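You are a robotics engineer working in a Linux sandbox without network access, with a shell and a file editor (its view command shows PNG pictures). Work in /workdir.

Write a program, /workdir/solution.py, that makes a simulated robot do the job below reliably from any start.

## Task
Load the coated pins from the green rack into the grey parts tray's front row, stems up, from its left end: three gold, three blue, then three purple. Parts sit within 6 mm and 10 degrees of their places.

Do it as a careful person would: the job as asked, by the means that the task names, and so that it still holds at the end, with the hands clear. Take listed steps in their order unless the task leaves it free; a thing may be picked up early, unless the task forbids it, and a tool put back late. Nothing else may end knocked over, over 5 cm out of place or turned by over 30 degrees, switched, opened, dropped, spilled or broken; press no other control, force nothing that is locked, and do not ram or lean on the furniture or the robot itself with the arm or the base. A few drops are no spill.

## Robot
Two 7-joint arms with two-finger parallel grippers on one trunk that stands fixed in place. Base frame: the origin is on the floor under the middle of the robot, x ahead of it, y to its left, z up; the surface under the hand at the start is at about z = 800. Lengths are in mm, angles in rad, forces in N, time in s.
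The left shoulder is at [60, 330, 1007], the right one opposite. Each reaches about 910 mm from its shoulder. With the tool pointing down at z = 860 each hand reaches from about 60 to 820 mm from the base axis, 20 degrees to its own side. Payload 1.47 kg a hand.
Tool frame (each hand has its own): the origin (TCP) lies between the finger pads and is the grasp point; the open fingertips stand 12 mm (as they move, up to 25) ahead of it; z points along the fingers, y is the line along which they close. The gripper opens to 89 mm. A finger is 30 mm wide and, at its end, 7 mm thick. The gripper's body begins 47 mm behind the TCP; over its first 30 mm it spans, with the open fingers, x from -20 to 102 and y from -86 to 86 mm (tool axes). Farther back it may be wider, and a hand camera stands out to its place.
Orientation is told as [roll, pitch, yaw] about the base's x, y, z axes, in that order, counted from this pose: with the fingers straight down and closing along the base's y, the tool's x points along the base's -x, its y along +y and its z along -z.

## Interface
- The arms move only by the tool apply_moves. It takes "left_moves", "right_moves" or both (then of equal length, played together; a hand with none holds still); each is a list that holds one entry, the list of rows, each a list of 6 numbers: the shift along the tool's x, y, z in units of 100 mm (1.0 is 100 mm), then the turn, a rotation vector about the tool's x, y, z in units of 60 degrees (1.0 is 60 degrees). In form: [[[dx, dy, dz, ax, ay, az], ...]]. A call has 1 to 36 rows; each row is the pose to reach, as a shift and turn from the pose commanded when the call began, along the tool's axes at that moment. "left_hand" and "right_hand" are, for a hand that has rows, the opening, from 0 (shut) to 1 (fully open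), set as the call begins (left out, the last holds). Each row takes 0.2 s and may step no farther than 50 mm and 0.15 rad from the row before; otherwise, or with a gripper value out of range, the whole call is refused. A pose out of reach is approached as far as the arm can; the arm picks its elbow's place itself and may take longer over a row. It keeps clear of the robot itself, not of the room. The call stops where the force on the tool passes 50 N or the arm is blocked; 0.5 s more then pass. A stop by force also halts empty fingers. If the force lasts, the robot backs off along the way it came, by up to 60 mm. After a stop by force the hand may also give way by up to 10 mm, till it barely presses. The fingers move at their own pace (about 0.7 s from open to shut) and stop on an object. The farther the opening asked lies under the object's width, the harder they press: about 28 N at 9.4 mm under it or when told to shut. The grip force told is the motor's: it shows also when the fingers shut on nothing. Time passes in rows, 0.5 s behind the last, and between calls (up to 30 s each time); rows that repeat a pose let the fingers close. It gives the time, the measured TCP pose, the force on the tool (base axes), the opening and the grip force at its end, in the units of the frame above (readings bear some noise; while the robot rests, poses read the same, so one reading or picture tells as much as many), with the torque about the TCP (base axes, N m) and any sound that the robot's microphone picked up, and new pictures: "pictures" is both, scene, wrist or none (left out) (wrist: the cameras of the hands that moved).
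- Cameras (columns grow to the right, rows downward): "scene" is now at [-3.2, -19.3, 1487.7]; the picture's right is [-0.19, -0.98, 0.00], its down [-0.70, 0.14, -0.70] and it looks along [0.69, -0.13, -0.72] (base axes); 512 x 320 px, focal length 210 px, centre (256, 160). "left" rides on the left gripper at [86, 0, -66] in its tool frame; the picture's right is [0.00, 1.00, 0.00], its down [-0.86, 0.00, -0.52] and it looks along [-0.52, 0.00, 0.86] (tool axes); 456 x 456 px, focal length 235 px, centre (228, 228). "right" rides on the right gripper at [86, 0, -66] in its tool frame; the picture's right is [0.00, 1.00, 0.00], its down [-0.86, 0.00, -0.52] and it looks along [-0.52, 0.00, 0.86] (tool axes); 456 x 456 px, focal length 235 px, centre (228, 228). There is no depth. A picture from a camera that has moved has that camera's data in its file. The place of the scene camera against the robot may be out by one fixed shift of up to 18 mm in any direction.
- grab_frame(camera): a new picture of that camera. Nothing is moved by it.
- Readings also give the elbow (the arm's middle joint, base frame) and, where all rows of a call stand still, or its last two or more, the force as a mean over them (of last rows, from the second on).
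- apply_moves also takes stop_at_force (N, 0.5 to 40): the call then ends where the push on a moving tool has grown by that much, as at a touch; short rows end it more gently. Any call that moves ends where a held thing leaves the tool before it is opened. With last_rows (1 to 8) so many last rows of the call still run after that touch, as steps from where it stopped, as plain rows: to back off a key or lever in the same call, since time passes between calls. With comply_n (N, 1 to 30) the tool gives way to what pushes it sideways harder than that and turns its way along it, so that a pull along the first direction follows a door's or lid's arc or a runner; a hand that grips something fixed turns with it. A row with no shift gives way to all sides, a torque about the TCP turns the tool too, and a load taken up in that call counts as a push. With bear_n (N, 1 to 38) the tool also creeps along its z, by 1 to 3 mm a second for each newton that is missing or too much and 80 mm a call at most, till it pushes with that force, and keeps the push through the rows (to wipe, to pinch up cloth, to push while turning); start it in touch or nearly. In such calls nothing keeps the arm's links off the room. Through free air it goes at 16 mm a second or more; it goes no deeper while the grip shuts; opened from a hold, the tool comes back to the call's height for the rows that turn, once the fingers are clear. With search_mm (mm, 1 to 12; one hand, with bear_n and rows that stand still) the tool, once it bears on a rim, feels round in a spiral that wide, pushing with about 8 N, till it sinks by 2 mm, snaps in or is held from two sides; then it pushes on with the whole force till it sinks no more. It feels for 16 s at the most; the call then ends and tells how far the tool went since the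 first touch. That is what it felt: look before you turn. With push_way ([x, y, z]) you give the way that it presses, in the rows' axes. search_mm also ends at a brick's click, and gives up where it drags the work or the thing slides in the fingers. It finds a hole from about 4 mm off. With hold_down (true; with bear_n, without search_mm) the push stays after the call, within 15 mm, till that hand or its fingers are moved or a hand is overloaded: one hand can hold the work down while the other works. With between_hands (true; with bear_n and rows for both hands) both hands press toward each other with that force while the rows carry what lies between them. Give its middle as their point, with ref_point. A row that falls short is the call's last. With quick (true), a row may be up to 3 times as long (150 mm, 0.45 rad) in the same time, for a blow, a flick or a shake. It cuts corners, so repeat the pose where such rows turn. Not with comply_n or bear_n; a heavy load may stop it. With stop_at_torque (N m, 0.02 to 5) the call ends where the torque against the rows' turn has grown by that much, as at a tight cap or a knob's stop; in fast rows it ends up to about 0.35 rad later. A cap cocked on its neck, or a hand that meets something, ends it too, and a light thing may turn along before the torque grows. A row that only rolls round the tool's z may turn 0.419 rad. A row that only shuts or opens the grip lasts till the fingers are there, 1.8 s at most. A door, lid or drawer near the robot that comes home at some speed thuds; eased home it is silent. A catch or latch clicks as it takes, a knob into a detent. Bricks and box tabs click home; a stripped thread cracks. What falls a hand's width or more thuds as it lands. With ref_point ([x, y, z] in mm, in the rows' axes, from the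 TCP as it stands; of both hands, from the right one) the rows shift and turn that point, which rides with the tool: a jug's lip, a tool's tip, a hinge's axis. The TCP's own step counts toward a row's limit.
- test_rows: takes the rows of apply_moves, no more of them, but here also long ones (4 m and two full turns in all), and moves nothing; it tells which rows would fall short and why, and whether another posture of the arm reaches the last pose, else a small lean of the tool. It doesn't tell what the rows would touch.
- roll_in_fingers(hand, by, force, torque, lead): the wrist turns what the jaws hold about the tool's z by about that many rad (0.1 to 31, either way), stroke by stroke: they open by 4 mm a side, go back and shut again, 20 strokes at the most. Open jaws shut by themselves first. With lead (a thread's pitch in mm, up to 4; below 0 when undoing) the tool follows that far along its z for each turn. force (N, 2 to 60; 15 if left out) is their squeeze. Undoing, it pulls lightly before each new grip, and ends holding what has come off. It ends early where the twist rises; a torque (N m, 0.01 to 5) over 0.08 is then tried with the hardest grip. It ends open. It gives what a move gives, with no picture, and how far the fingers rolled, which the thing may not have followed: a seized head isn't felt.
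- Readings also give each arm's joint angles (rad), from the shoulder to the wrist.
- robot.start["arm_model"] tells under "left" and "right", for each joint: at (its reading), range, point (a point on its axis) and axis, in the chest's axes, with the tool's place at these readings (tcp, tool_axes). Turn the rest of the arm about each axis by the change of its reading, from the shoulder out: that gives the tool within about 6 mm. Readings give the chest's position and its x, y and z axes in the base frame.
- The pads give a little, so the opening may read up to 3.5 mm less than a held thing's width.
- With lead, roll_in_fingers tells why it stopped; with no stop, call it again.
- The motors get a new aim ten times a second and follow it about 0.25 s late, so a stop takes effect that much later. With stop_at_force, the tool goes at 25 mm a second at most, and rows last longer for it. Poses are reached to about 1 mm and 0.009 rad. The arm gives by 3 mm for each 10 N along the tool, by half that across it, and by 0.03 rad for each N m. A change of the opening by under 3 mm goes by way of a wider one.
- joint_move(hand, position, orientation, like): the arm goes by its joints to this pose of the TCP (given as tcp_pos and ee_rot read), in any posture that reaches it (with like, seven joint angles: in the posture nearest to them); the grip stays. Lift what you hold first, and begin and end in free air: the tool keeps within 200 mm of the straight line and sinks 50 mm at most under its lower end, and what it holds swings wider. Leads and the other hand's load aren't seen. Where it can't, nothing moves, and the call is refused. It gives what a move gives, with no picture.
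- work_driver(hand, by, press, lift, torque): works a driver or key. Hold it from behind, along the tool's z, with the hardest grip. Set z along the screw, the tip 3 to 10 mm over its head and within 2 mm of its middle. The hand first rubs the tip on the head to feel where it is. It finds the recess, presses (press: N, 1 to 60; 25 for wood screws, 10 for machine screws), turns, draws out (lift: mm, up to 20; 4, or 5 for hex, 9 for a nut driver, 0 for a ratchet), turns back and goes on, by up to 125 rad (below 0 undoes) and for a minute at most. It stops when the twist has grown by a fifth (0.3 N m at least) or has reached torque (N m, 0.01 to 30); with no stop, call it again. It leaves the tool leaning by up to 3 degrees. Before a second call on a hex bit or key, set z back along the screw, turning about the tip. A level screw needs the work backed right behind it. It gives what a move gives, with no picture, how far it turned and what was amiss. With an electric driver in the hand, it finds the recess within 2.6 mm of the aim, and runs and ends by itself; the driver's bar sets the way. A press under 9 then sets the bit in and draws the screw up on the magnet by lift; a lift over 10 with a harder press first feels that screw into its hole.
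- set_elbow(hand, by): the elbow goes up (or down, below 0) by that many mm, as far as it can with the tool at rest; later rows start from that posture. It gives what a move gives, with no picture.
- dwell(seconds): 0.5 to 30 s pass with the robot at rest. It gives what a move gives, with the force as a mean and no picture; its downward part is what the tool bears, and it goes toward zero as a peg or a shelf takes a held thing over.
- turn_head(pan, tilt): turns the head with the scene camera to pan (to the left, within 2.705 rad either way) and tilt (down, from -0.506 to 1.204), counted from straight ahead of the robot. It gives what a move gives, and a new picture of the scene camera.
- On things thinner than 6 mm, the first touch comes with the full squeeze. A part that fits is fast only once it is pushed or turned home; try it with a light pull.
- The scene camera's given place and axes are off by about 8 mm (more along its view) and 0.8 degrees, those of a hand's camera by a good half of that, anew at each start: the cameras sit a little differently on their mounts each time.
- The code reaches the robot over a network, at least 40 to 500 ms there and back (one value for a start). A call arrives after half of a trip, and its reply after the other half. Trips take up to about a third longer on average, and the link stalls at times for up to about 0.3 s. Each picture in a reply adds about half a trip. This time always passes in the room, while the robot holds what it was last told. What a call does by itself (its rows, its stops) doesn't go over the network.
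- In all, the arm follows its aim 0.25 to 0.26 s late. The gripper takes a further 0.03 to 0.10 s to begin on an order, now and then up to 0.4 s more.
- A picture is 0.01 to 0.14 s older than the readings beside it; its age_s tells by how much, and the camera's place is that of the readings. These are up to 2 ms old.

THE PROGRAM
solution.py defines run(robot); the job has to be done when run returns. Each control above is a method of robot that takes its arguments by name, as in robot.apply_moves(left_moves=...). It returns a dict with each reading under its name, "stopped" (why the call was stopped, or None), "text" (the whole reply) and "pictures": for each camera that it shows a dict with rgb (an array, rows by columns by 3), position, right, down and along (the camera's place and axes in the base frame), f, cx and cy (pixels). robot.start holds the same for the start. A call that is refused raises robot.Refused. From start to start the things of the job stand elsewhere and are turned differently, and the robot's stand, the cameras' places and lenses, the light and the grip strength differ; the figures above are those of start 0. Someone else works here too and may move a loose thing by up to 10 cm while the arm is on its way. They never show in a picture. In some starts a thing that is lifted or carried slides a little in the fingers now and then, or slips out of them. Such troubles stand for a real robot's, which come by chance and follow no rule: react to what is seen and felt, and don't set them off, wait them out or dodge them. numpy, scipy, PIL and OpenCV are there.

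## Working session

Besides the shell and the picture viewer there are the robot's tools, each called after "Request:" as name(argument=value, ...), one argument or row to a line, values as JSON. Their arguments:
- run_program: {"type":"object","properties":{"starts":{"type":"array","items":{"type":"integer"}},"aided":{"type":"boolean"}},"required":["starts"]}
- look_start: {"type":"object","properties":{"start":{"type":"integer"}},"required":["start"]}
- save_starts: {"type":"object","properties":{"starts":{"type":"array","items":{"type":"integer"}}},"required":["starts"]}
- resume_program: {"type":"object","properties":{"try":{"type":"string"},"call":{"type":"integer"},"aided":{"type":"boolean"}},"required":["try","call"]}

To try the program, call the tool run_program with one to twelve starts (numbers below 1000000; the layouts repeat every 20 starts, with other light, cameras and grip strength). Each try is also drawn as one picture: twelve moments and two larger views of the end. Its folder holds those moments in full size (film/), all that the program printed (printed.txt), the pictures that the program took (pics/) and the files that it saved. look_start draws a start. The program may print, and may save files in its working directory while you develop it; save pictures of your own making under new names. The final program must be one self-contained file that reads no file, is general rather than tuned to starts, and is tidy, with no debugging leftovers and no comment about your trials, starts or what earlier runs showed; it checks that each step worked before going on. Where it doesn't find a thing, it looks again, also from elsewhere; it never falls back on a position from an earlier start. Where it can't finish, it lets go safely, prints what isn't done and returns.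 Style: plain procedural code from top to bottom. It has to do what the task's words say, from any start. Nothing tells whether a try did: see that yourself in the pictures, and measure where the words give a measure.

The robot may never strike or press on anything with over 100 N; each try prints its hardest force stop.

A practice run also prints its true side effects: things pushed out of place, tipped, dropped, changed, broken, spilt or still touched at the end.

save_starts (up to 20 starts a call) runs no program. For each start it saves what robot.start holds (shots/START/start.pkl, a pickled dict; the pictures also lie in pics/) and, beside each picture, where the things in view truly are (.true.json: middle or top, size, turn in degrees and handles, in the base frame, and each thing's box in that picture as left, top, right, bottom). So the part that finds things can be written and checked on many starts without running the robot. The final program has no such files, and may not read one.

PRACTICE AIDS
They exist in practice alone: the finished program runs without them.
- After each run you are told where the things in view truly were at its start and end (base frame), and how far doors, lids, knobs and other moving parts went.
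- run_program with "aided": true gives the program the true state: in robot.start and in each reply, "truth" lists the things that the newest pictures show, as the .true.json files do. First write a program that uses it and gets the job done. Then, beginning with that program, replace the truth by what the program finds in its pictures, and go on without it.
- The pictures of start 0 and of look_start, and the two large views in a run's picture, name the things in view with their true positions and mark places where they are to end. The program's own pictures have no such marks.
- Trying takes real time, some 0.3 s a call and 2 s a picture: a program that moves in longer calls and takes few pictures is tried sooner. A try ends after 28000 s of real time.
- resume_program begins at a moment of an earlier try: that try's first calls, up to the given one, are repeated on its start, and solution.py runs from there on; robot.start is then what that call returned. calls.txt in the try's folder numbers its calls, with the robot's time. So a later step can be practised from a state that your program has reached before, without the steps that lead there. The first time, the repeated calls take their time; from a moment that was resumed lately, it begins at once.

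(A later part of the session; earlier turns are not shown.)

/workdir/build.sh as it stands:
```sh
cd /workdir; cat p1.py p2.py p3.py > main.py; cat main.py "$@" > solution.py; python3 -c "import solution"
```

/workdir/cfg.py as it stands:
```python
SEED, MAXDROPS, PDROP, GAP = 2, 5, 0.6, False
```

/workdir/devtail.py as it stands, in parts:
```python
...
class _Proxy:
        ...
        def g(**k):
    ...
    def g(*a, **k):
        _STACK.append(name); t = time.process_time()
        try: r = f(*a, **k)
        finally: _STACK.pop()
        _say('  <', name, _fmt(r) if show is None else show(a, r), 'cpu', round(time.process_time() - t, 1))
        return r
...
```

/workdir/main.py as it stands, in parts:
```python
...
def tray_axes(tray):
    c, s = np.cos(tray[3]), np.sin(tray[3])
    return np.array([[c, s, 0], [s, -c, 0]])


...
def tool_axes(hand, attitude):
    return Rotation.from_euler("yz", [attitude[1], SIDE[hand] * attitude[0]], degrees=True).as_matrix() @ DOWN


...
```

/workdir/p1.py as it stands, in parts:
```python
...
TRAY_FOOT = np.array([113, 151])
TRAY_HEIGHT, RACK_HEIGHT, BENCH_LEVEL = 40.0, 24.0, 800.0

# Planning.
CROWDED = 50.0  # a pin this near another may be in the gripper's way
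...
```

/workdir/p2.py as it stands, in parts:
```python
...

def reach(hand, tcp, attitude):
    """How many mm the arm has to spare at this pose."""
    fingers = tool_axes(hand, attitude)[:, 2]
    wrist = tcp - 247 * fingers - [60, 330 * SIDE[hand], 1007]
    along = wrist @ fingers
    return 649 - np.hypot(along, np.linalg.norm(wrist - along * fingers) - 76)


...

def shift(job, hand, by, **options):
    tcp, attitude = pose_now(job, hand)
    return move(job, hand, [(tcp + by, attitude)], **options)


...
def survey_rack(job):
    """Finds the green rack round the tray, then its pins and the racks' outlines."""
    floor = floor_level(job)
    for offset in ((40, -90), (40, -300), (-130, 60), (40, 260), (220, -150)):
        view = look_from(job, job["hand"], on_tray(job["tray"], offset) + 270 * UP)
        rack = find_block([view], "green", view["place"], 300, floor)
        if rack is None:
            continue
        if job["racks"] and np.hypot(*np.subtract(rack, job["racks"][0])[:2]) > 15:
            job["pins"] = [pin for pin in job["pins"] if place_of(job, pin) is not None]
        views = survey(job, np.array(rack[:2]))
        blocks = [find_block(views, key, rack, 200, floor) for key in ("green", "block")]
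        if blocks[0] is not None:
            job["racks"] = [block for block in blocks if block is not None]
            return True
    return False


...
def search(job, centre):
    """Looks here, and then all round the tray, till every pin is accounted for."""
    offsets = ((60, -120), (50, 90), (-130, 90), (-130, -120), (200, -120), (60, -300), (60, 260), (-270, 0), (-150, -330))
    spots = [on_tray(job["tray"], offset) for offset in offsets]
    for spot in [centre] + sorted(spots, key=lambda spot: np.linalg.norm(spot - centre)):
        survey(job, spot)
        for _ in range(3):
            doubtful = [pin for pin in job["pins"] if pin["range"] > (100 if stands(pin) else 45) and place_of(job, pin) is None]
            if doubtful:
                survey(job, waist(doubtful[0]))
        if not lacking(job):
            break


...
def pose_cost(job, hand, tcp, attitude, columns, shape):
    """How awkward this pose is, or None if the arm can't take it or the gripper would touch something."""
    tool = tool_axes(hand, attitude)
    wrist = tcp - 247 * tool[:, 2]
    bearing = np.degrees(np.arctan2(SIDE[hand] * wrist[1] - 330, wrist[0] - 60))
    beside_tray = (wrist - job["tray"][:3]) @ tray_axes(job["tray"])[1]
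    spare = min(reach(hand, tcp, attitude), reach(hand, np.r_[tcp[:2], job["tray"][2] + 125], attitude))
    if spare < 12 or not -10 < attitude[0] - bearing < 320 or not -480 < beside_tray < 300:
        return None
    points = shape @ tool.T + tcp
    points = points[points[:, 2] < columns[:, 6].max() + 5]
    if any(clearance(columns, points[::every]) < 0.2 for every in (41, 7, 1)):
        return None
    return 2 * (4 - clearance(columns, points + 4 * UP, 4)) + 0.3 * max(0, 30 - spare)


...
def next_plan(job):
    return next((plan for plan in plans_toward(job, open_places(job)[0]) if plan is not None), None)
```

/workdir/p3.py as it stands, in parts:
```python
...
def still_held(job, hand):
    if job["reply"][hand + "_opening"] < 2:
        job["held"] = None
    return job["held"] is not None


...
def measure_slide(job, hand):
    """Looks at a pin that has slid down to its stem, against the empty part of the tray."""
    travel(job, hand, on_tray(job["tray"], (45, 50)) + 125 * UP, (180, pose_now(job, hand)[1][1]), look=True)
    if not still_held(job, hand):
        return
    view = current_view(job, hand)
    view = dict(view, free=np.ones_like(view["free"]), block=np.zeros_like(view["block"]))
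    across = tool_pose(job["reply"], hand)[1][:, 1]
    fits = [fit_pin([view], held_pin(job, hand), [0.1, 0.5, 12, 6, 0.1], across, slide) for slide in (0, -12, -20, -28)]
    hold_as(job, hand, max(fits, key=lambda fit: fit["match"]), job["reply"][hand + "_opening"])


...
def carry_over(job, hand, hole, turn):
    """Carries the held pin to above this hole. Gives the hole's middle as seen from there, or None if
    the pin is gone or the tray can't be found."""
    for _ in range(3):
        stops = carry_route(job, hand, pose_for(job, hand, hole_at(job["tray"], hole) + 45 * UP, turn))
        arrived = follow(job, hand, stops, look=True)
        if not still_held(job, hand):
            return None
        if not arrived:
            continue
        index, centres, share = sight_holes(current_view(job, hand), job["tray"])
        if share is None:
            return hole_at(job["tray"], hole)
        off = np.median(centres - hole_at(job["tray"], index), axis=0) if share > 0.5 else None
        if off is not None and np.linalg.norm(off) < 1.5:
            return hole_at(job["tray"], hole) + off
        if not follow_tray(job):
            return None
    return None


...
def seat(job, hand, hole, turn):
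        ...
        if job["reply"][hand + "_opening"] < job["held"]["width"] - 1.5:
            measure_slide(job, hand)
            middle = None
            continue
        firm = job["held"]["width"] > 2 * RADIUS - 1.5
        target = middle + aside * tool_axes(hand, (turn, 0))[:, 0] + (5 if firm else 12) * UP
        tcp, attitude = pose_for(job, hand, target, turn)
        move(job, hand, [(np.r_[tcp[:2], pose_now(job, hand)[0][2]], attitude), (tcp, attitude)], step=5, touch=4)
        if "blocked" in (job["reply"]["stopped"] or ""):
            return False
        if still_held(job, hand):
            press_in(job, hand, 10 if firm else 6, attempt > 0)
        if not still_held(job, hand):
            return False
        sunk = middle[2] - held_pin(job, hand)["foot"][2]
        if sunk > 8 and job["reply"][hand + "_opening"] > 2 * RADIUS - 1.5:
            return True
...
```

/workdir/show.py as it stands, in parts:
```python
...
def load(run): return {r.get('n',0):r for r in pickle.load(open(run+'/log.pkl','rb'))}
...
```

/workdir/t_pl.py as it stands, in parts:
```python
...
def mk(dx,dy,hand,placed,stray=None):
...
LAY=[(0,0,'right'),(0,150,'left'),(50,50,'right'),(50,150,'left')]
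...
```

View /workdir/runs/024_start0/film.png

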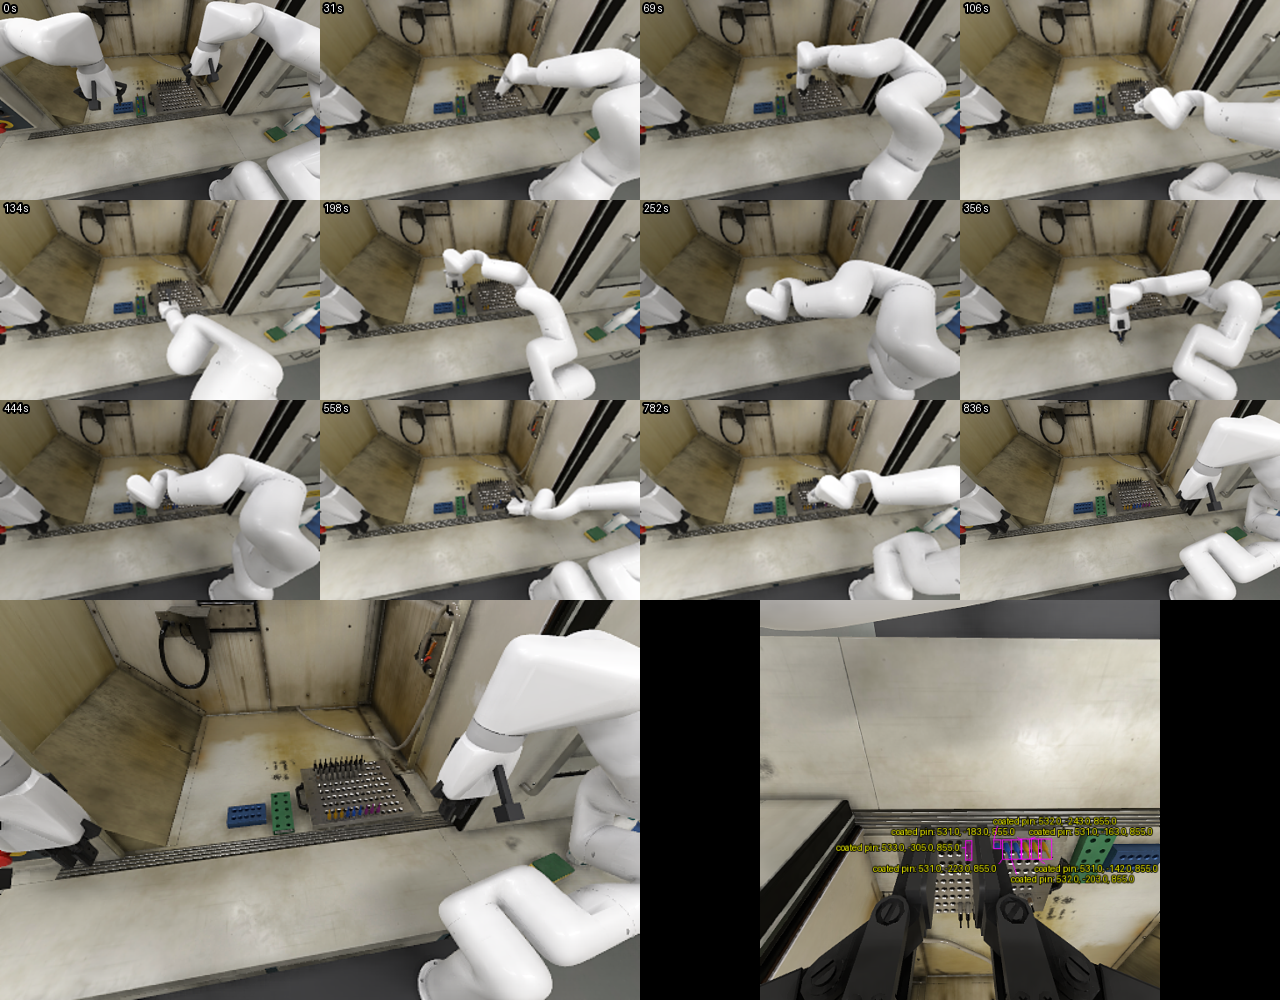

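```bash
cd /workdir; python3 - <<'E'
import pickle,numpy as np
L=pickle.load(open('/workdir/runs/024_start0/log.pkl','rb'))
for r in L[1:]:
    if r['n'] in (98,99): print(r['text'][:1200]); print(np.round(r['args']['right_moves'][0],2)[:3], len(r['args']['right_moves'][0]))
E
sed -n 98,101p runs/024_start0/calls.txt | cut -c1-400
```

```text
time_s: 301.8
left_tcp_pos: [300.5, 329.9, 1120.0]
left_ee_rot: [-0.002, 0.004, 0.0]
left_wrist_force: [-0.5, 0.1, -0.8]
left_moment: [0.0, 0.0, -0.01]
left_opening: 19.6
left_gripper_force: 0.0
left_joint angles: [0.757, -0.885, -0.393, 2.218, -0.304, 1.763, -2.698]
left_elbow: [-70.2, 479.8, 1229.0]
right_tcp_pos: [531.8, -224.5, 1069.4]
right_ee_rot: [0.003, 1.014, -1.65]
right_wrist_force: [0.5, -1.1, -0.3]
right_moment: [-0.03, 0.0, -0.01]
right_opening: 11.8
right_gripper_force: 28.3
right_joint angles: [-1.433, 1.396, 1.887, 2.065, -0.494, 1.066, -0.935]
right_elbow: [149.7, -605.3, 1073.6]
right joints allow a turn about the tool's z of: [5.061, -2.443]
the right forearm leant on something, up to 49 N
chest position: [-0.1, -0.1, 1006.8]
chest axes: [[1.0, 0.0, 0.0], [0.0, 1.0, 0.0], [0.0, 0.0, 1.0]]
head pan, tilt: [-0.192, 0.798]
stops so far: 1
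stopped in row 19 (right hand): the arm was blocked; the commanded pose is now the measured one
[[-0.01  0.01 -0.    0.02  0.05 -0.1 ]
 [-0.01  0.01 -0.    0.04  0.09 -0.21]
 [-0.02  0.02 -0.    0.07  0.14 -0.31]] 19
time_s: 302.9
left_tcp_pos: [300.5, 329.9, 1120.0]
left_ee_rot: [-0.002, 0.004, 0.0]
left_wrist_force: [0.1, 0.1, 0.0]
left_moment: [0.0, -0.01, 0.01]
left_opening: 19.6
left_gripper_force: 0.1
left_joint angles: [0.757, -0.885, -0.393, 2.218, -0.304, 1.763, -2.698]
left_elbow: [-70.2, 479.8, 1229.0]
right_tcp_pos: [531.0, -222.8, 1069.8]
right_ee_rot: [0.007, 1.014, -1.63]
right_wrist_force: [-0.7, 1.3, -0.6]
right_moment: [-0.03, -0.02, 0.01]
right_opening: 11.8
right_gripper_force: 28.0
right_joint angles: [-1.424, 1.398, 1.888, 2.056, -0.489, 1.08, -0.948]
right_elbow: [151.6, -606.4, 1074.7]
right joints allow a turn about the tool's z of: [5.061, -2.443]
the right forearm leant on something, up to 18 N
chest position: [-0.1, -0.1, 1006.8]
chest axes: [[1.0, 0.0, 0.0], [0.0, 1.0, 0.0], [0.0, 0.0, 1.0]]
head pan, tilt: [-0.192, 0.798]
stops so far: 2
stopped in row 3 (right hand): the arm was blocked; the commanded pose is now the measured one
[[ 0.    0.   -0.    0.   -0.    0.  ]
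 [-0.    0.   -0.01  0.07  0.03 -0.04]
 [-0.    0.   -0.01  0.07  0.03 -0.04]] 3
98 301.8 s apply_moves
99 302.9 s apply_moves
100 303.9 s apply_moves
101 308.5 s apply_moves
```

```bash
cd /workdir; ls runs/024_start0/film | head -20; python3 - <<'E'
import pickle,numpy as np,cv2
L=pickle.load(open('/workdir/runs/024_start0/log.pkl','rb'))
p=L[0]['pictures']['scene']
im=cv2.resize(p['rgb'][:,:,::-1],None,fx=2.5,fy=2.5,interpolation=cv2.INTER_CUBIC)
R=np.array([p['right'],p['down'],p['along']]).T
def pr(P):
    d=(np.array(P,float)-p['position'])@R
    return tuple(((np.array([p['cx'],p['cy']])+p['f']*d[:2]/d[2])*2.5).round().astype(int).tolist())
for x in range(300,801,100):
    cv2.line(im,pr((x,-700,800)),pr((x,700,800)),(0,0,255),1); cv2.putText(im,str(x),pr((x,400,800)),0,0.5,(0,0,255),1)
for y in range(-700,701,100):
    cv2.line(im,pr((300,y,800)),pr((800,y,800)),(255,0,0),1); cv2.putText(im,str(y),pr((290,y,800)),0,0.5,(255,0,0),1)
cv2.imwrite('m.png',im)
E
```

```text
00_0s.png
01_31s.png
02_69s.png
03_106s.png
04_134s.png
05_198s.png
06_252s.png
07_356s.png
08_444s.png
09_558s.png
10_782s.png
11_836s.png
```

View /workdir/m.png

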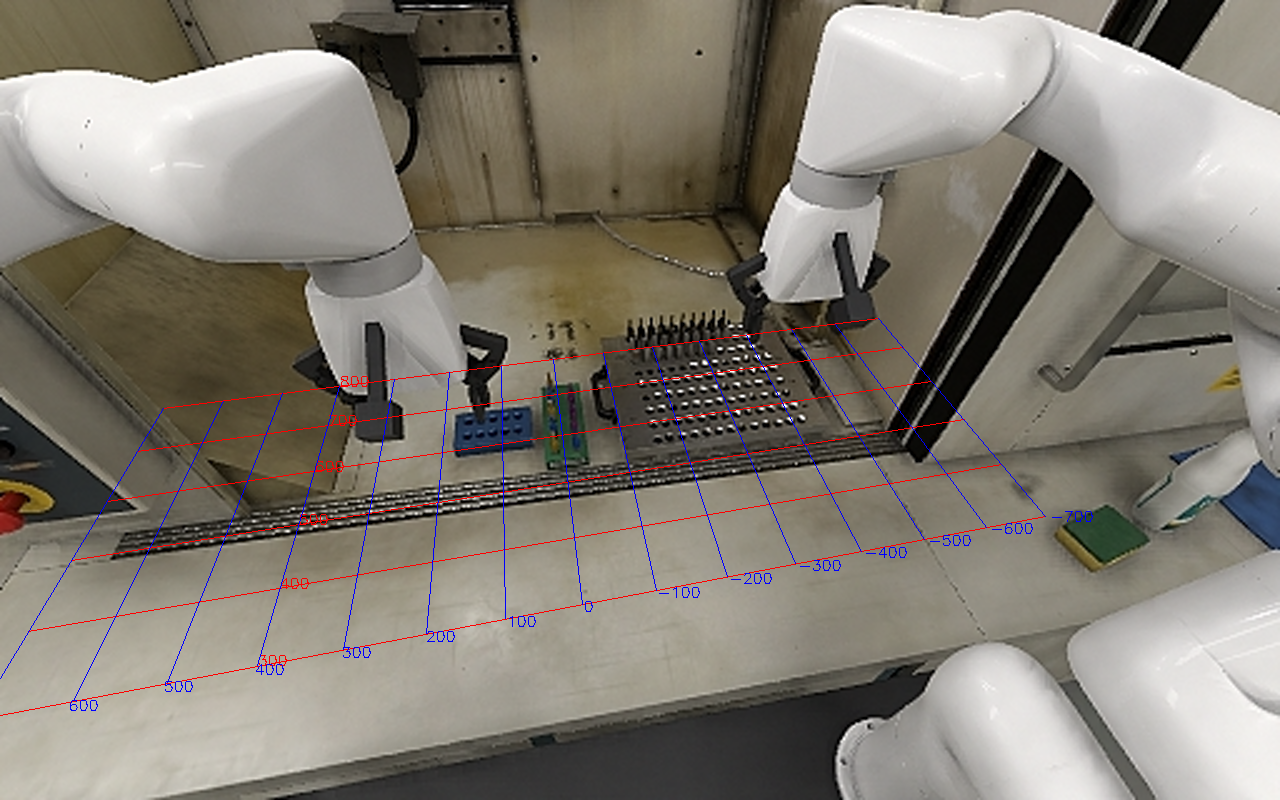

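```bash
cd /workdir; cat > t_pl2.py <<'E'
from t_pl import *
for L in LAY:
    out=[]
    for k in range(9):
        job=mk(*L,k); p=next_plan(job); g=p['goal']
        b=[round((q['tcp']-247*tool_axes(p['hand'],q['attitude'])[:,2]-job['tray'][:3])@tray_axes(job['tray'])[1]) for q in (p,g)]
        out.append(f"{p['hand'][0]}{np.round(p['attitude']).astype(int).tolist()}>{np.round(g['attitude']).astype(int).tolist()}{b}c{p['cost']:.0f}".replace(' ',''))
    print(L,' '.join(out))
E
python3 t_pl2.py; sed -i 's/not -480 < beside_tray < 300/not -350 < beside_tray < 210/' p2.py; sh build.sh devtail.py; python3 t_pl2.py; grep -l "leant" runs/02[2-4]*/printed.txt; python3 - <<'E'
import pickle,glob,re
for f in sorted(glob.glob('/workdir/runs/02[2-4]*/log.pkl')):
    L=pickle.load(open(f,'rb'))
    for r in L[1:]:
        m=re.search(r'.*leant.*',r['text'])
        if m:
            h='right' if 'right' in m[0] else 'left'
            print(f[14:26],r['n'],r['tag'][-20:],m[0],r[h+'_tcp_pos'],[round(x*57.3) for x in r[h+'_ee_rot']],r[h+'_elbow'])
E
```

```text
(0, 0, 'right') r[180,0]>[90,0][-162,0]c2 r[180,0]>[90,0][-161,23]c2 r[180,8]>[90,8][-161,81]c8 r[180,0]>[90,0][-128,64]c1 r[180,0]>[90,0][-162,84]c2 r[180,8]>[90,8][-161,141]c5 r[180,0]>[90,0][-128,125]c1 r[180,0]>[90,0][-127,145]c1 r[180,0]>[90,0][-127,169]c2
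(0, 150, 'left') l[180,0]>[90,0][-162,0]c2 l[180,0]>[90,0][-161,23]c2 l[180,0]>[90,0][-160,44]c1 l[180,0]>[90,0][-128,64]c1 l[180,0]>[90,0][-162,84]c2 l[180,0]>[90,0][-161,105]c2 l[180,0]>[90,0][-128,125]c1 l[180,0]>[90,0][-127,145]c3 l[180,0]>[90,0][-127,165]c8
(50, 50, 'right') r[180,0]>[90,0][-162,6]c4 r[180,15]>[90,15][-162,93]c7 r[180,30]>[90,30][-162,177]c16 r[180,0]>[90,0][-128,64]c1 r[180,8]>[90,8][-162,121]c5 r[180,22]>[90,22][-162,200]c14 r[180,0]>[90,0][-128,131]c4 r[180,8]>[90,8][-128,182]c7 r[180,15]>[90,15][-128,234]c9
(50, 150, 'left') l[180,0]>[90,0][-162,0]c2 l[180,0]>[90,0][-161,23]c2 l[180,8]>[90,8][-161,9]c3 l[180,0]>[90,0][-128,64]c1 l[180,0]>[90,0][-162,84]c3 l[180,0]>[90,0][-161,105]c6 l[180,8]>[90,8][-128,91]c3 l[180,15]>[90,15][-128,80]c4 l[180,15]>[90,15][-128,100]c6
(0, 0, 'right') r[180,0]>[90,0][-162,0]c2 r[180,0]>[90,0][-161,23]c2 r[180,8]>[90,8][-161,81]c8 r[180,0]>[90,0][-128,64]c1 r[180,0]>[90,0][-162,84]c2 r[180,8]>[90,8][-161,141]c5 r[180,0]>[90,0][-128,125]c1 r[180,0]>[90,0][-127,145]c1 r[180,0]>[90,0][-127,169]c2
(0, 150, 'left') l[180,0]>[90,0][-162,0]c2 l[180,0]>[90,0][-161,23]c2 l[180,0]>[90,0][-160,44]c1 l[180,0]>[90,0][-128,64]c1 l[180,0]>[90,0][-162,84]c2 l[180,0]>[90,0][-161,105]c2 l[180,0]>[90,0][-128,125]c1 l[180,0]>[90,0][-127,145]c3 l[180,0]>[90,0][-127,165]c8
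(50, 50, 'right') r[180,0]>[90,0][-162,6]c4 r[180,15]>[90,15][-162,93]c7 r[180,30]>[90,30][-162,177]c16 r[180,0]>[90,0][-128,64]c1 r[180,8]>[90,8][-162,121]c5 r[180,22]>[90,22][-162,200]c14 r[180,0]>[90,0][-128,131]c4 r[180,8]>[90,8][-128,182]c7 r[150,15]>[270,15][-96,100]c15
(50, 150, 'left') l[180,0]>[90,0][-162,0]c2 l[180,0]>[90,0][-161,23]c2 l[180,8]>[90,8][-161,9]c3 l[180,0]>[90,0][-128,64]c1 l[180,0]>[90,0][-162,84]c3 l[180,0]>[90,0][-161,105]c6 l[180,8]>[90,8][-128,91]c3 l[180,15]>[90,15][-128,80]c4 l[180,15]>[90,15][-128,100]c6
023_start0/l 96 put/seat the right forearm leant on something, up to 57 N [518.8, -216.1, 909.2] [14, 85, -121] [93.9, -622.2, 942.5]
023_start0/l 97 put/seat the right forearm leant on something, up to 18 N [520.1, -217.5, 909.4] [-2, 85, -137] [93.9, -622.2, 942.5]
023_start0/l 98 put/seat/walled_in the right forearm leant on something, up to 12 N [520.9, -218.6, 911.4] [-4, 85, -139] [92.5, -618.7, 946.5]
023_start0/l 99 put/seat/walled_in the right forearm leant on something, up to 26 N [524.3, -221.8, 912.1] [-2, 85, -137] [93.7, -620.8, 946.7]
023_start0/l 100 put/seat the right forearm leant on something, up to 13 N [524.4, -222.4, 919.5] [-2, 85, -137] [90.4, -617.1, 949.0]
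023_start0/l 102 put/seat the right forearm leant on something, up to 57 N [519.0, -216.0, 915.6] [12, 85, -122] [90.1, -617.6, 943.2]
023_start0/l 103 put/seat the right forearm leant on something, up to 13 N [519.9, -217.2, 915.3] [-3, 85, -138] [90.0, -621.2, 947.3]
023_start0/l 108 put/seat the right forearm leant on something, up to 57 N [518.9, -216.5, 917.2] [15, 85, -120] [88.6, -621.4, 943.7]
023_start0/l 109 put/seat the right forearm leant on something, up to 15 N [519.6, -217.9, 917.3] [1, 85, -134] [88.6, -621.4, 943.7]
023_start0/l 110 put/seat/walled_in the right forearm leant on something, up to 10 N [519.8, -218.0, 920.3] [-1, 85, -136] [89.7, -621.6, 946.6]
023_start0/l 114 put/seat the right forearm leant on something, up to 57 N [521.7, -213.5, 919.5] [13, 85, -122] [93.0, -617.8, 943.5]
023_start0/l 115 put/seat the right forearm leant on something, up to 23 N [522.7, -215.0, 920.9] [2, 85, -133] [93.0, -617.8, 943.5]
023_start0/l 116 put/seat/walled_in the right forearm leant on something, up to 22 N [523.6, -216.0, 923.5] [-2, 85, -137] [94.0, -621.0, 946.2]
023_start0/l 120 put/seat the right forearm leant on something, up to 56 N [516.0, -219.4, 921.8] [12, 85, -123] [82.0, -619.9, 942.8]
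023_start0/l 121 put/seat the right forearm leant on something, up to 23 N [517.4, -220.9, 922.8] [2, 85, -133] [82.0, -619.9, 942.8]
023_start0/l 122 put/seat/walled_in the right forearm leant on something, up to 23 N [517.6, -220.8, 925.5] [-4, 85, -139] [86.9, -621.3, 945.3]
023_start0/l 126 put/seat the right forearm leant on something, up to 57 N [525.0, -211.5, 926.9] [14, 85, -122] [93.9, -617.5, 942.8]
023_start0/l 127 put/seat the right forearm leant on something, up to 23 N [525.8, -212.4, 928.4] [5, 85, -131] [93.9, -617.5, 942.8]
023_start0/l 128 put/seat/walled_in the right forearm leant on something, up to 23 N [525.8, -212.3, 931.1] [-4, 85, -139] [91.8, -618.6, 940.8]
023_start0/l 132 put/seat the right forearm leant on something, up to 56 N [512.6, -221.3, 933.6] [13, 85, -122] [79.6, -624.0, 953.6]
023_start0/l 158 put/seat the right forearm leant on something, up to 54 N [518.1, -218.1, 913.6] [14, 85, -121] [88.5, -620.8, 945.5]
023_start0/l 159 put/seat the right forearm leant on something, up to 56 N [519.9, -220.6, 911.6] [25, 84, -110] [88.5, -620.8, 945.5]
023_start0/l 160 put/seat the right forearm leant on something, up to 22 N [520.8, -221.5, 912.3] [1, 85, -134] [88.5, -620.8, 945.5]
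023_start0/l 161 put/seat/walled_in the right forearm leant on something, up to 22 N [520.8, -221.3, 914.9] [-3, 85, -138] [90.4, -620.4, 948.5]
023_start0/l 164 put/seat the right forearm leant on something, up to 18 N [517.9, -217.6, 918.2] [6, 85, -129] [87.4, -619.9, 944.9]
023_start0/l 165 put/seat the right forearm leant on something, up to 56 N [518.0, -218.6, 916.8] [18, 85, -118] [86.5, -620.4, 945.1]
023_start0/l 166 put/seat the right forearm leant on something, up to 27 N [519.5, -219.9, 917.8] [5, 85, -130] [87.9, -618.1, 944.1]
023_start0/l 167 put/seat/walled_in the right forearm leant on something, up to 27 N [519.4, -219.3, 920.3] [-1, 85, -136] [87.4, -620.4, 946.5]
023_start0/l 171 put/seat the right forearm leant on something, up to 68 N [518.4, -218.0, 917.9] [11, 85, -124] [90.1, -619.9, 944.5]
023_start0/l 172 put/seat the right forearm leant on something, up to 10 N [518.6, -218.1, 917.7] [-1, 85, -136] [89.7, -619.8, 947.7]
023_start0/l 176 put/seat the right forearm leant on something, up to 12 N [520.8, -214.6, 923.1] [0, 85, -135] [90.1, -619.3, 943.9]
023_start0/l 177 put/seat the right forearm leant on something, up to 56 N [521.3, -215.9, 921.7] [13, 85, -123] [88.2, -617.8, 947.4]
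023_start0/l 178 put/seat the right forearm leant on something, up to 9 N [521.4, -215.9, 921.4] [0, 85, -135] [91.0, -620.7, 945.3]
023_start0/l 183 put/seat the right forearm leant on something, up to 54 N [515.2, -221.5, 920.1] [11, 85, -124] [81.7, -617.3, 944.9]
023_start0/l 184 put/seat the right forearm leant on something, up to 13 N [515.9, -222.1, 920.0] [-2, 85, -137] [82.1, -620.2, 948.8]
023_start0/l 188 put/seat the right forearm leant on something, up to 14 N [523.4, -212.0, 926.8] [2, 85, -134] [93.4, -620.2, 944.1]
023_start0/l 189 put/seat the right forearm leant on something, up to 50 N [523.9, -213.5, 925.8] [12, 85, -123] [93.4, -620.2, 944.1]
023_start0/l 190 put/seat the right forearm leant on something, up to 9 N [524.0, -213.6, 925.6] [0, 85, -135] [91.7, -617.1, 944.1]
023_start0/l 195 put/seat the right forearm leant on something, up to 56 N [512.1, -222.9, 921.5] [11, 85, -124] [76.3, -620.5, 945.4]
023_start0/l 196 put/seat the right forearm leant on something, up to 10 N [512.5, -223.9, 921.2] [-1, 85, -137] [77.6, -620.5, 945.5]
023_start0/l 329 put/seat the right wrist leant on something, up to 56 N [514.2, -325.1, 876.8] [0, 86, 180] [239.3, -97.4, 1048.8]
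023_start0/l 330 put/seat the right wrist leant on something, up to 8 N [514.3, -324.7, 876.7] [1, 85, -180] [234.3, -95.5, 1047.1]
023_start0/l 335 put/seat the right wrist leant on something, up to 57 N [513.9, -325.2, 870.8] [1, 85, -179] [238.1, -90.8, 1030.9]
023_start0/l 336 put/seat the right wrist leant on something, up to 24 N [513.9, -325.2, 870.9] [1, 85, -179] [234.2, -90.4, 1032.9]
023_start0/l 337 put/seat/walled_in the right wrist leant on something, up to 5 N [513.8, -325.4, 873.7] [-1, 85, 179] [235.5, -91.6, 1037.3]
023_start0/l 341 put/seat the right wrist leant on something, up to 7 N [513.6, -324.6, 870.7] [2, 85, -178] [232.9, -89.3, 1035.3]
023_start0/l 342 put/let_go the right wrist leant on something, up to 23 N [514.1, -326.0, 871.9] [1, 86, -180] [236.5, -89.4, 1033.1]
023_start0/l 343 put/let_go the right wrist leant on something, up to 14 N [514.2, -325.5, 921.4] [-2, 85, 178] [221.6, -88.2, 1075.5]
023_start0/l 344 locate_tray/park the right forearm leant on something, up to 33 N [432.8, -333.4, 1081.5] [-1, 59, -125] [105.7, -354.0, 1297.5]
023_start2/l 103 put/seat the right wrist leant on something, up to 54 N [562.2, -174.8, 906.8] [-6, 85, 174] [142.9, -78.1, 1141.3]
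023_start2/l 104 put/seat the right wrist leant on something, up to 19 N [562.1, -174.5, 895.1] [-6, 85, 174] [147.7, -75.3, 1131.2]
023_start2/l 110 put/seat the right wrist leant on something, up to 52 N [561.9, -173.5, 907.2] [-3, 85, 177] [139.6, -76.8, 1137.4]
023_start2/l 116 put/seat the right wrist leant on something, up to 53 N [561.8, -173.7, 907.9] [-6, 86, 174] [138.5, -72.1, 1136.0]
023_start2/l 122 put/seat the right wrist leant on something, up to 52 N [566.0, -173.9, 906.8] [-3, 85, 177] [136.6, -69.0, 1130.4]
023_start2/l 128 put/seat the right wrist leant on something, up to 21 N [557.1, -173.0, 893.8] [-3, 85, 177] [133.0, -62.7, 1119.5]
023_start2/l 149 put/seat the right forearm leant on something, up to 54 N [567.4, -146.4, 919.0] [9, 85, -126] [274.4, -453.9, 1170.2]
023_start2/l 150 put/seat the right forearm leant on something, up to 54 N [567.8, -148.5, 920.2] [20, 86, -115] [275.5, -451.5, 1172.4]
023_start2/l 156 put/seat the right forearm leant on something, up to 21 N [568.1, -147.0, 907.4] [-4, 85, -140] [280.5, -453.6, 1161.7]
023_start2/l 158 put/let_go the right forearm leant on something, up to 18 N [568.4, -147.4, 907.9] [0, 86, -135] [280.5, -453.6, 1161.7]
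023_start2/l 159 put/let_go the right forearm leant on something, up to 6 N [568.5, -147.2, 958.0] [-1, 85, -137] [251.6, -446.2, 1205.1]
023_start2/l 241 put/seat the right wrist leant on something, up to 56 N [562.6, -255.0, 909.4] [1, 85, -179] [235.6, -166.4, 1181.9]
023_start2/l 242 put/seat the right wrist leant on something, up to 21 N [562.3, -255.2, 898.6] [1, 85, -179] [244.3, -161.3, 1171.3]
023_start2/l 248 put/seat the right wrist leant on something, up to 52 N [562.9, -254.9, 911.4] [-7, 86, 173] [237.8, -168.9, 1184.4]
023_start2/l 254 put/seat the right wrist leant on something, up to 16 N [563.1, -253.5, 897.2] [-2, 85, 178] [247.3, -168.1, 1171.4]
024_start0/l 98 put/seat/carry_over the right forearm leant on something, up to 49 N [531.8, -224.5, 1069.4] [0, 58, -95] [149.7, -605.3, 1073.6]
024_start0/l 99 put/seat/carry_over the right forearm leant on something, up to 18 N [531.0, -222.8, 1069.8] [0, 58, -93] [151.6, -606.4, 1074.7]
024_start0/l 100 put/seat/carry_over the right forearm leant on something, up to 19 N [529.8, -221.7, 1071.0] [0, 58, -93] [156.6, -602.6, 1072.0]
```

```bash
cd /workdir; python3 - <<'E'
s=open('p2.py').read()
old='''    beside_tray = (wrist - job["tray"][:3]) @ tray_axes(job["tray"])[1]
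    spare = min(reach(hand, tcp, attitude), reach(hand, np.r_[tcp[:2], job["tray"][2] + 125], attitude))
    if spare < 12 or not -10 < attitude[0] - bearing < 320 or not -350 < beside_tray < 210:
'''
new='''    off_middle = abs((wrist - job["tray"][:3]) @ tray_axes(job["tray"])[1] - BAY_MIDDLE)
    spare = min(reach(hand, tcp, attitude), reach(hand, np.r_[tcp[:2], job["tray"][2] + 125], attitude))
    if spare < 12 or not -10 < attitude[0] - bearing < 320 or off_middle + abs(attitude[1]) > BAY_HALF:
'''
assert old in s; s=s.replace(old,new)
s=s.replace('(60, -300), (60, 260), (-270, 0)','(60, -300), (60, 200), (-270, 0)').replace('(-130, 60), (40, 260), (220, -150)','(-130, 60), (40, 200), (220, -150)')
s=s.replace('''def shift(job, hand, by''','''def blocked(job):
    return "blocked" in (job["reply"]["stopped"] or "")


def shift(job, hand, by''')
open('p2.py','w').write(s)
s=open('p1.py').read()
s=s.replace('''TRAY_HEIGHT, RACK_HEIGHT, BENCH_LEVEL = 40.0, 24.0, 800.0
''','''TRAY_HEIGHT, RACK_HEIGHT, BENCH_LEVEL = 40.0, 24.0, 800.0
BAY_MIDDLE, BAY_HALF = -70, 325  # the wrist's room between the door posts, to the right of the first hole
''')
open('p1.py','w').write(s)
s=open('p3.py').read()
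s=s.replace('''        if not still_held(job, hand):
            return None
        if not arrived:''','''        if not still_held(job, hand) or blocked(job):
            return None
        if not arrived:''')
s=s.replace('''        if "blocked" in (job["reply"]["stopped"] or ""):''','''        if blocked(job):''')
s=s.replace('''    the pin is gone or the tray can't be found."""''','''    the pin is gone, the way is blocked or the tray can't be found."""''')
open('p3.py','w').write(s)
E
echo "SEED, MAXDROPS, PDROP, GAP = 3, 4, 0.7, True" > cfg.py; sh build.sh devtail.py droptail.py cfg.py; python3 t_pl2.py | tail -2
```

```text
(50, 50, 'right') r[180,0]>[90,0][-162,6]c4 r[180,15]>[90,15][-162,93]c7 r[180,30]>[90,30][-162,177]c16 r[180,0]>[90,0][-128,64]c1 r[180,8]>[90,8][-162,121]c5 r[180,22]>[90,22][-162,200]c14 r[180,0]>[90,0][-128,131]c4 r[180,8]>[90,8][-128,182]c7 r[180,15]>[90,15][-128,234]c9
(50, 150, 'left') l[180,0]>[90,0][-162,0]c2 l[180,0]>[90,0][-161,23]c2 l[180,8]>[90,8][-161,9]c3 l[180,0]>[90,0][-128,64]c1 l[180,0]>[90,0][-162,84]c3 l[180,0]>[90,0][-161,105]c6 l[180,8]>[90,8][-128,91]c3 l[180,15]>[90,15][-128,80]c4 l[180,15]>[90,15][-128,100]c6
```

Request:
run_program(
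  starts=[0,1,2,3],
  aided=true,
)

```text
start 0: the program ran to its end; ended at 403 s after 92 calls; force stops 0; side effects: none; picture: runs/025_start0/film.png
truly, at the start (base frame, mm): coated pin middle [612.0, 21.0, 840.0], turned -90.0 degrees; coated pin middle [544.0, 21.0, 840.0], turned -90.0 degrees; coated pin middle [680.0, 21.0, 840.0], turned -90.0 degrees; coated pin middle [578.0, 21.0, 840.0], turned -90.0 degrees; coated pin middle [646.0, 21.0, 840.0], turned -90.0 degrees; coated pin middle [544.0, -13.0, 840.0], turned -90.0 degrees; coated pin middle [578.0, -13.0, 840.0], turned -90.0 degrees; coated pin middle [646.0, -13.0, 840.0], turned -90.0 degrees; coated pin middle [612.0, -13.0, 840.0], turned -90.0 degrees; parts tray middle [660.0, -256.0, 820.0], turned -89.0 degrees; pin rack middle [615.0, 120.0, 812.0], turned -90.0 degrees; steel pin middle [724.0, -260.0, 855.0], turned -171.0 degrees; steel pin middle [724.0, -281.0, 855.0], turned -134.0 degrees; steel pin middle [723.0, -240.0, 855.0], turned 152.0 degrees; steel pin middle [723.0, -220.0, 855.0], turned 115.0 degrees; steel pin middle [723.0, -199.0, 855.0], turned 78.0 degrees
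truly, at the end (base frame, mm): coated pin middle [530.0, -142.0, 855.0], turned 0.0 degrees; coated pin middle [558.0, -85.0, 806.0], turned 106.0 degrees; coated pin middle [684.0, -37.0, 806.0], turned 89.0 degrees; coated pin middle [578.0, 21.0, 840.0], turned -90.0 degrees; coated pin middle [646.0, 21.0, 840.0], turned -90.0 degrees; coated pin middle [544.0, -13.0, 840.0], turned -90.0 degrees; coated pin middle [578.0, -13.0, 840.0], turned -90.0 degrees; coated pin middle [594.0, -141.0, 855.0], turned 0.0 degrees; coated pin middle [612.0, -13.0, 840.0], turned -90.0 degrees
Not done, as a call was refused (dev: no plan). Still open, counted from the left: place 2 (gold), place 3 (gold), place 4 (blue), place 5 (blue), place 6 (blue), place 7 (purple), place 8 (purple), place 9 (purple)

start 1: the program ran to its end; ended at 1035 s after 305 calls; force stops 0; side effects: none; picture: runs/025_start1/film.png
truly, at the start (base frame, mm): coated pin middle [612.0, 171.0, 840.0], turned -90.0 degrees; coated pin middle [544.0, 171.0, 840.0], turned -90.0 degrees; coated pin middle [680.0, 171.0, 840.0], turned -90.0 degrees; coated pin middle [578.0, 171.0, 840.0], turned -90.0 degrees; coated pin middle [646.0, 171.0, 840.0], turned -90.0 degrees; coated pin middle [544.0, 137.0, 840.0], turned -90.0 degrees; coated pin middle [578.0, 137.0, 840.0], turned -90.0 degrees; coated pin middle [646.0, 137.0, 840.0], turned -90.0 degrees; coated pin middle [612.0, 137.0, 840.0], turned -90.0 degrees; parts tray middle [660.0, -106.0, 820.0], turned -89.0 degrees; pin rack middle [615.0, 270.0, 812.0], turned -90.0 degrees; steel pin middle [724.0, -110.0, 855.0], turned -171.0 degrees; steel pin middle [723.0, -90.0, 855.0], turned 152.0 degrees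; steel pin middle [724.0, -131.0, 855.0], turned -134.0 degrees; steel pin middle [723.0, -70.0, 855.0], turned 115.0 degrees; steel pin middle [723.0, -49.0, 855.0], turned 78.0 degrees
truly, at the end (base frame, mm): coated pin middle [531.0, -12.0, 855.0], turned -179.0 degrees; coated pin middle [530.0, 9.0, 855.0], turned -178.0 degrees; coated pin middle [531.0, -32.0, 855.0], turned -180.0 degrees; coated pin middle [532.0, -92.0, 855.0], turned -78.0 degrees; coated pin middle [532.0, -72.0, 855.0], turned -180.0 degrees; coated pin middle [531.0, -52.0, 855.0], turned -180.0 degrees; coated pin middle [532.0, -113.0, 855.0], turned 180.0 degrees; coated pin middle [533.0, -133.0, 855.0], turned 179.0 degrees; coated pin middle [534.0, -154.0, 855.0], turned -117.0 degrees; pin rack middle [615.0, 270.0, 812.0], turned -90.0 degrees
All nine pins are seen in their places.

start 2: the program ran to its end; ended at 572 s after 143 calls; force stops 0; side effects: none; picture: runs/025_start2/film.png
truly, at the start (base frame, mm): coated pin middle [662.0, 71.0, 840.0], turned -90.0 degrees; coated pin middle [594.0, 71.0, 840.0], turned -90.0 degrees; coated pin middle [730.0, 71.0, 840.0], turned -90.0 degrees; coated pin middle [628.0, 71.0, 840.0], turned -90.0 degrees; coated pin middle [696.0, 71.0, 840.0], turned -90.0 degrees; coated pin middle [594.0, 37.0, 840.0], turned -90.0 degrees; coated pin middle [628.0, 37.0, 840.0], turned -90.0 degrees; coated pin middle [696.0, 37.0, 840.0], turned -90.0 degrees; coated pin middle [662.0, 37.0, 840.0], turned -90.0 degrees; parts tray middle [710.0, -206.0, 820.0], turned -89.0 degrees; steel pin middle [773.0, -170.0, 855.0], turned 115.0 degrees; steel pin middle [773.0, -149.0, 855.0],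 turned 78.0 degrees; steel pin middle [773.0, -190.0, 855.0], turned 152.0 degrees; steel pin middle [772.0, -129.0, 855.0], turned 41.0 degrees; steel pin middle [774.0, -210.0, 855.0], turned -171.0 degrees; pin rack middle [665.0, 170.0, 812.0], turned -90.0 degrees
truly, at the end (base frame, mm): coated pin middle [580.0, -92.0, 855.0], turned -1.0 degrees; coated pin middle [679.0, -18.0, 806.0], turned 89.0 degrees; coated pin middle [718.0, 13.0, 806.0], turned 91.0 degrees; coated pin middle [628.0, 71.0, 840.0], turned -90.0 degrees; coated pin middle [696.0, 71.0, 840.0], turned -90.0 degrees; coated pin middle [594.0, 37.0, 840.0], turned -90.0 degrees; coated pin middle [628.0, 37.0, 840.0], turned -90.0 degrees; coated pin middle [644.0, -91.0, 855.0], turned 9.0 degrees; coated pin middle [662.0, 37.0, 840.0], turned -90.0 degrees
Not done, as a call was refused (dev: no plan). Still open, counted from the left: place 2 (gold), place 3 (gold), place 4 (blue), place 5 (blue), place 6 (blue), place 7 (purple), place 8 (purple), place 9 (purple)

start 3: the program ran to its end; ended at 777 s after 241 calls; force stops 0; side effects: none; picture: runs/025_start3/film.png
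truly, at the start (base frame, mm): coated pin middle [662.0, 171.0, 840.0], turned -90.0 degrees; coated pin middle [594.0, 171.0, 840.0], turned -90.0 degrees; coated pin middle [730.0, 171.0, 840.0], turned -90.0 degrees; coated pin middle [628.0, 171.0, 840.0], turned -90.0 degrees; coated pin middle [696.0, 171.0, 840.0], turned -90.0 degrees; coated pin middle [594.0, 137.0, 840.0], turned -90.0 degrees; coated pin middle [628.0, 137.0, 840.0], turned -90.0 degrees; coated pin middle [696.0, 137.0, 840.0], turned -90.0 degrees; coated pin middle [662.0, 137.0, 840.0], turned -90.0 degrees; parts tray middle [710.0, -106.0, 820.0], turned -89.0 degrees
truly, at the end (base frame, mm): coated pin middle [580.0, -12.0, 855.0], turned -180.0 degrees; coated pin middle [580.0, 9.0, 855.0], turned 180.0 degrees; coated pin middle [581.0, -32.0, 855.0], turned -180.0 degrees; coated pin middle [582.0, -72.0, 855.0], turned -180.0 degrees; coated pin middle [582.0, -94.0, 855.0], turned -102.0 degrees; coated pin middle [581.0, -53.0, 855.0], turned 180.0 degrees; coated pin middle [583.0, -114.0, 855.0], turned 33.0 degrees; coated pin middle [584.0, -154.0, 855.0], turned -180.0 degrees; coated pin middle [583.0, -134.0, 855.0], turned -180.0 degrees
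All nine pins are seen in their places.
```

```bash
cd /workdir; python3 sm.py 025; grep TRUTH runs/025_*/out.txt; cat > leant.py <<'E'
import pickle,glob,re,sys
for f in sorted(glob.glob('/workdir/runs/%s*/log.pkl'%sys.argv[1])):
    L=pickle.load(open(f,'rb'))
    for r in L[1:]:
        m=re.search(r'.*(leant|thud|heard|sound).*',r['text'])
        if m and ('leant' in m[0] or len(sys.argv)>2):
            h='right' if 'right' in m[0] else 'left'
            print(f[14:26],r['n'],r['tag'][-20:],m[0],r[h+'_tcp_pos'],[round(x*57.3) for x in r[h+'_ee_rot']],r[h+'_elbow'])
E
python3 leant.py 025
```

```text
025_start0 92 
   19 DROP at [574.5,-68.1,921.7] 5 26 seatX22 g[557.2,-85.8,805.1][-96.6,-25.7,-0.0]0.93 
   48 DROP at [642.3,-44.1,918.6] 4 24 seatX51 g[556.8,-85.9,805.1][-96.5,-26.3,0.0]0.93 g[686.4,-36.0,805.1][99.8,-5.7,-0.0]0.83 putX76 g[557.1,-85.8,805.1][-96.4,-26.5,0.0]0.92 g[686.4,-36.2,805.1][99.8,-5.7,-0.0]0.83 NOPLAN90
025_start1 305 
   66 DROP at [589.6,107.8,920.7] 4 25 seatX69 b[550.2,109.2,805.4][-100.0,-0.2,0.0]0.93 drag95 b[497.6,108.7,805.4][-100.0,-0.3,0.0]0.91 plan(47.46,l,(0 7)) putX116 nostray 
   131 DROP at [529.6,-94.4,919.3] 15 17 seatX134 b[553.2,-88.2,845.5][99.6,8.7,-0.0]0.82 lay151 putX151 b[336.9,63.4,805.4][100.0,0.4,-0.0]0.80 plan(40.27,l,(0 7)) putX171 nostray 
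   210 DROP at [601.8,83.0,919.7] 4 23 seatX213 p[537.6,65.9,805.4][-84.8,53.0,-0.0]0.94 plan(29.95,l,None) lay233 putX233 p[340.2,63.2,805.4][100.0,0.3,-0.0]0.83 plan(40.27,l,(0 9)) E putX254 nostray
025_start2 143 
   19 DROP at [617.9,-21.5,920.6] 5 26 seatX22 g[684.9,13.5,804.9][100.0,-1.3,0.0]0.88 plan(23.31,r,(0 1)) 
   51 DROP at [697.3,9.4,912.5] 4 24 seatX54 g[718.1,13.6,804.9][-100.0,-0.7,0.0]0.90 E putX102 g[717.9,13.5,804.9][-100.0,-0.2,0.0]0.92 NOPLAN141
025_start3 241 
   78 DROP at [655.1,86.6,921.5] 5 24 seatX81 b[573.8,79.1,805.3][-89.3,-45.0,0.0]0.93 plan(31.64,l,None) lay102 putX102 b[388.4,64.7,805.3][100.0,0.4,-0.0]0.85 plan(40.27,l,(0 7)) E putX123 nostray 
   150 DROP at [633.3,78.8,919.8] 4 23 seatX153 p[660.7,101.9,805.3][95.8,28.6,-0.0]0.83 plan(36.26,l,None) lay170 putX170 p[390.3,66.1,805.3][100.0,0.6,-0.0]0.76 plan(40.28,l,(0 8)) E putX191 nostray
runs/025_start0/out.txt:TRUTH (((558.0 -85.0 806.0) 90) ((684.0 -37.0 806.0) 90))
runs/025_start2/out.txt:TRUTH (((679.0 -18.0 806.0) 90) ((718.0 13.0 806.0) 90))
```

```bash
cd /workdir; sh build.sh devtail.py; cp p1.py p1_v3.py; cp p2.py p2_v3.py; cp p3.py p3_v3.py
```

```text
(no output)
```

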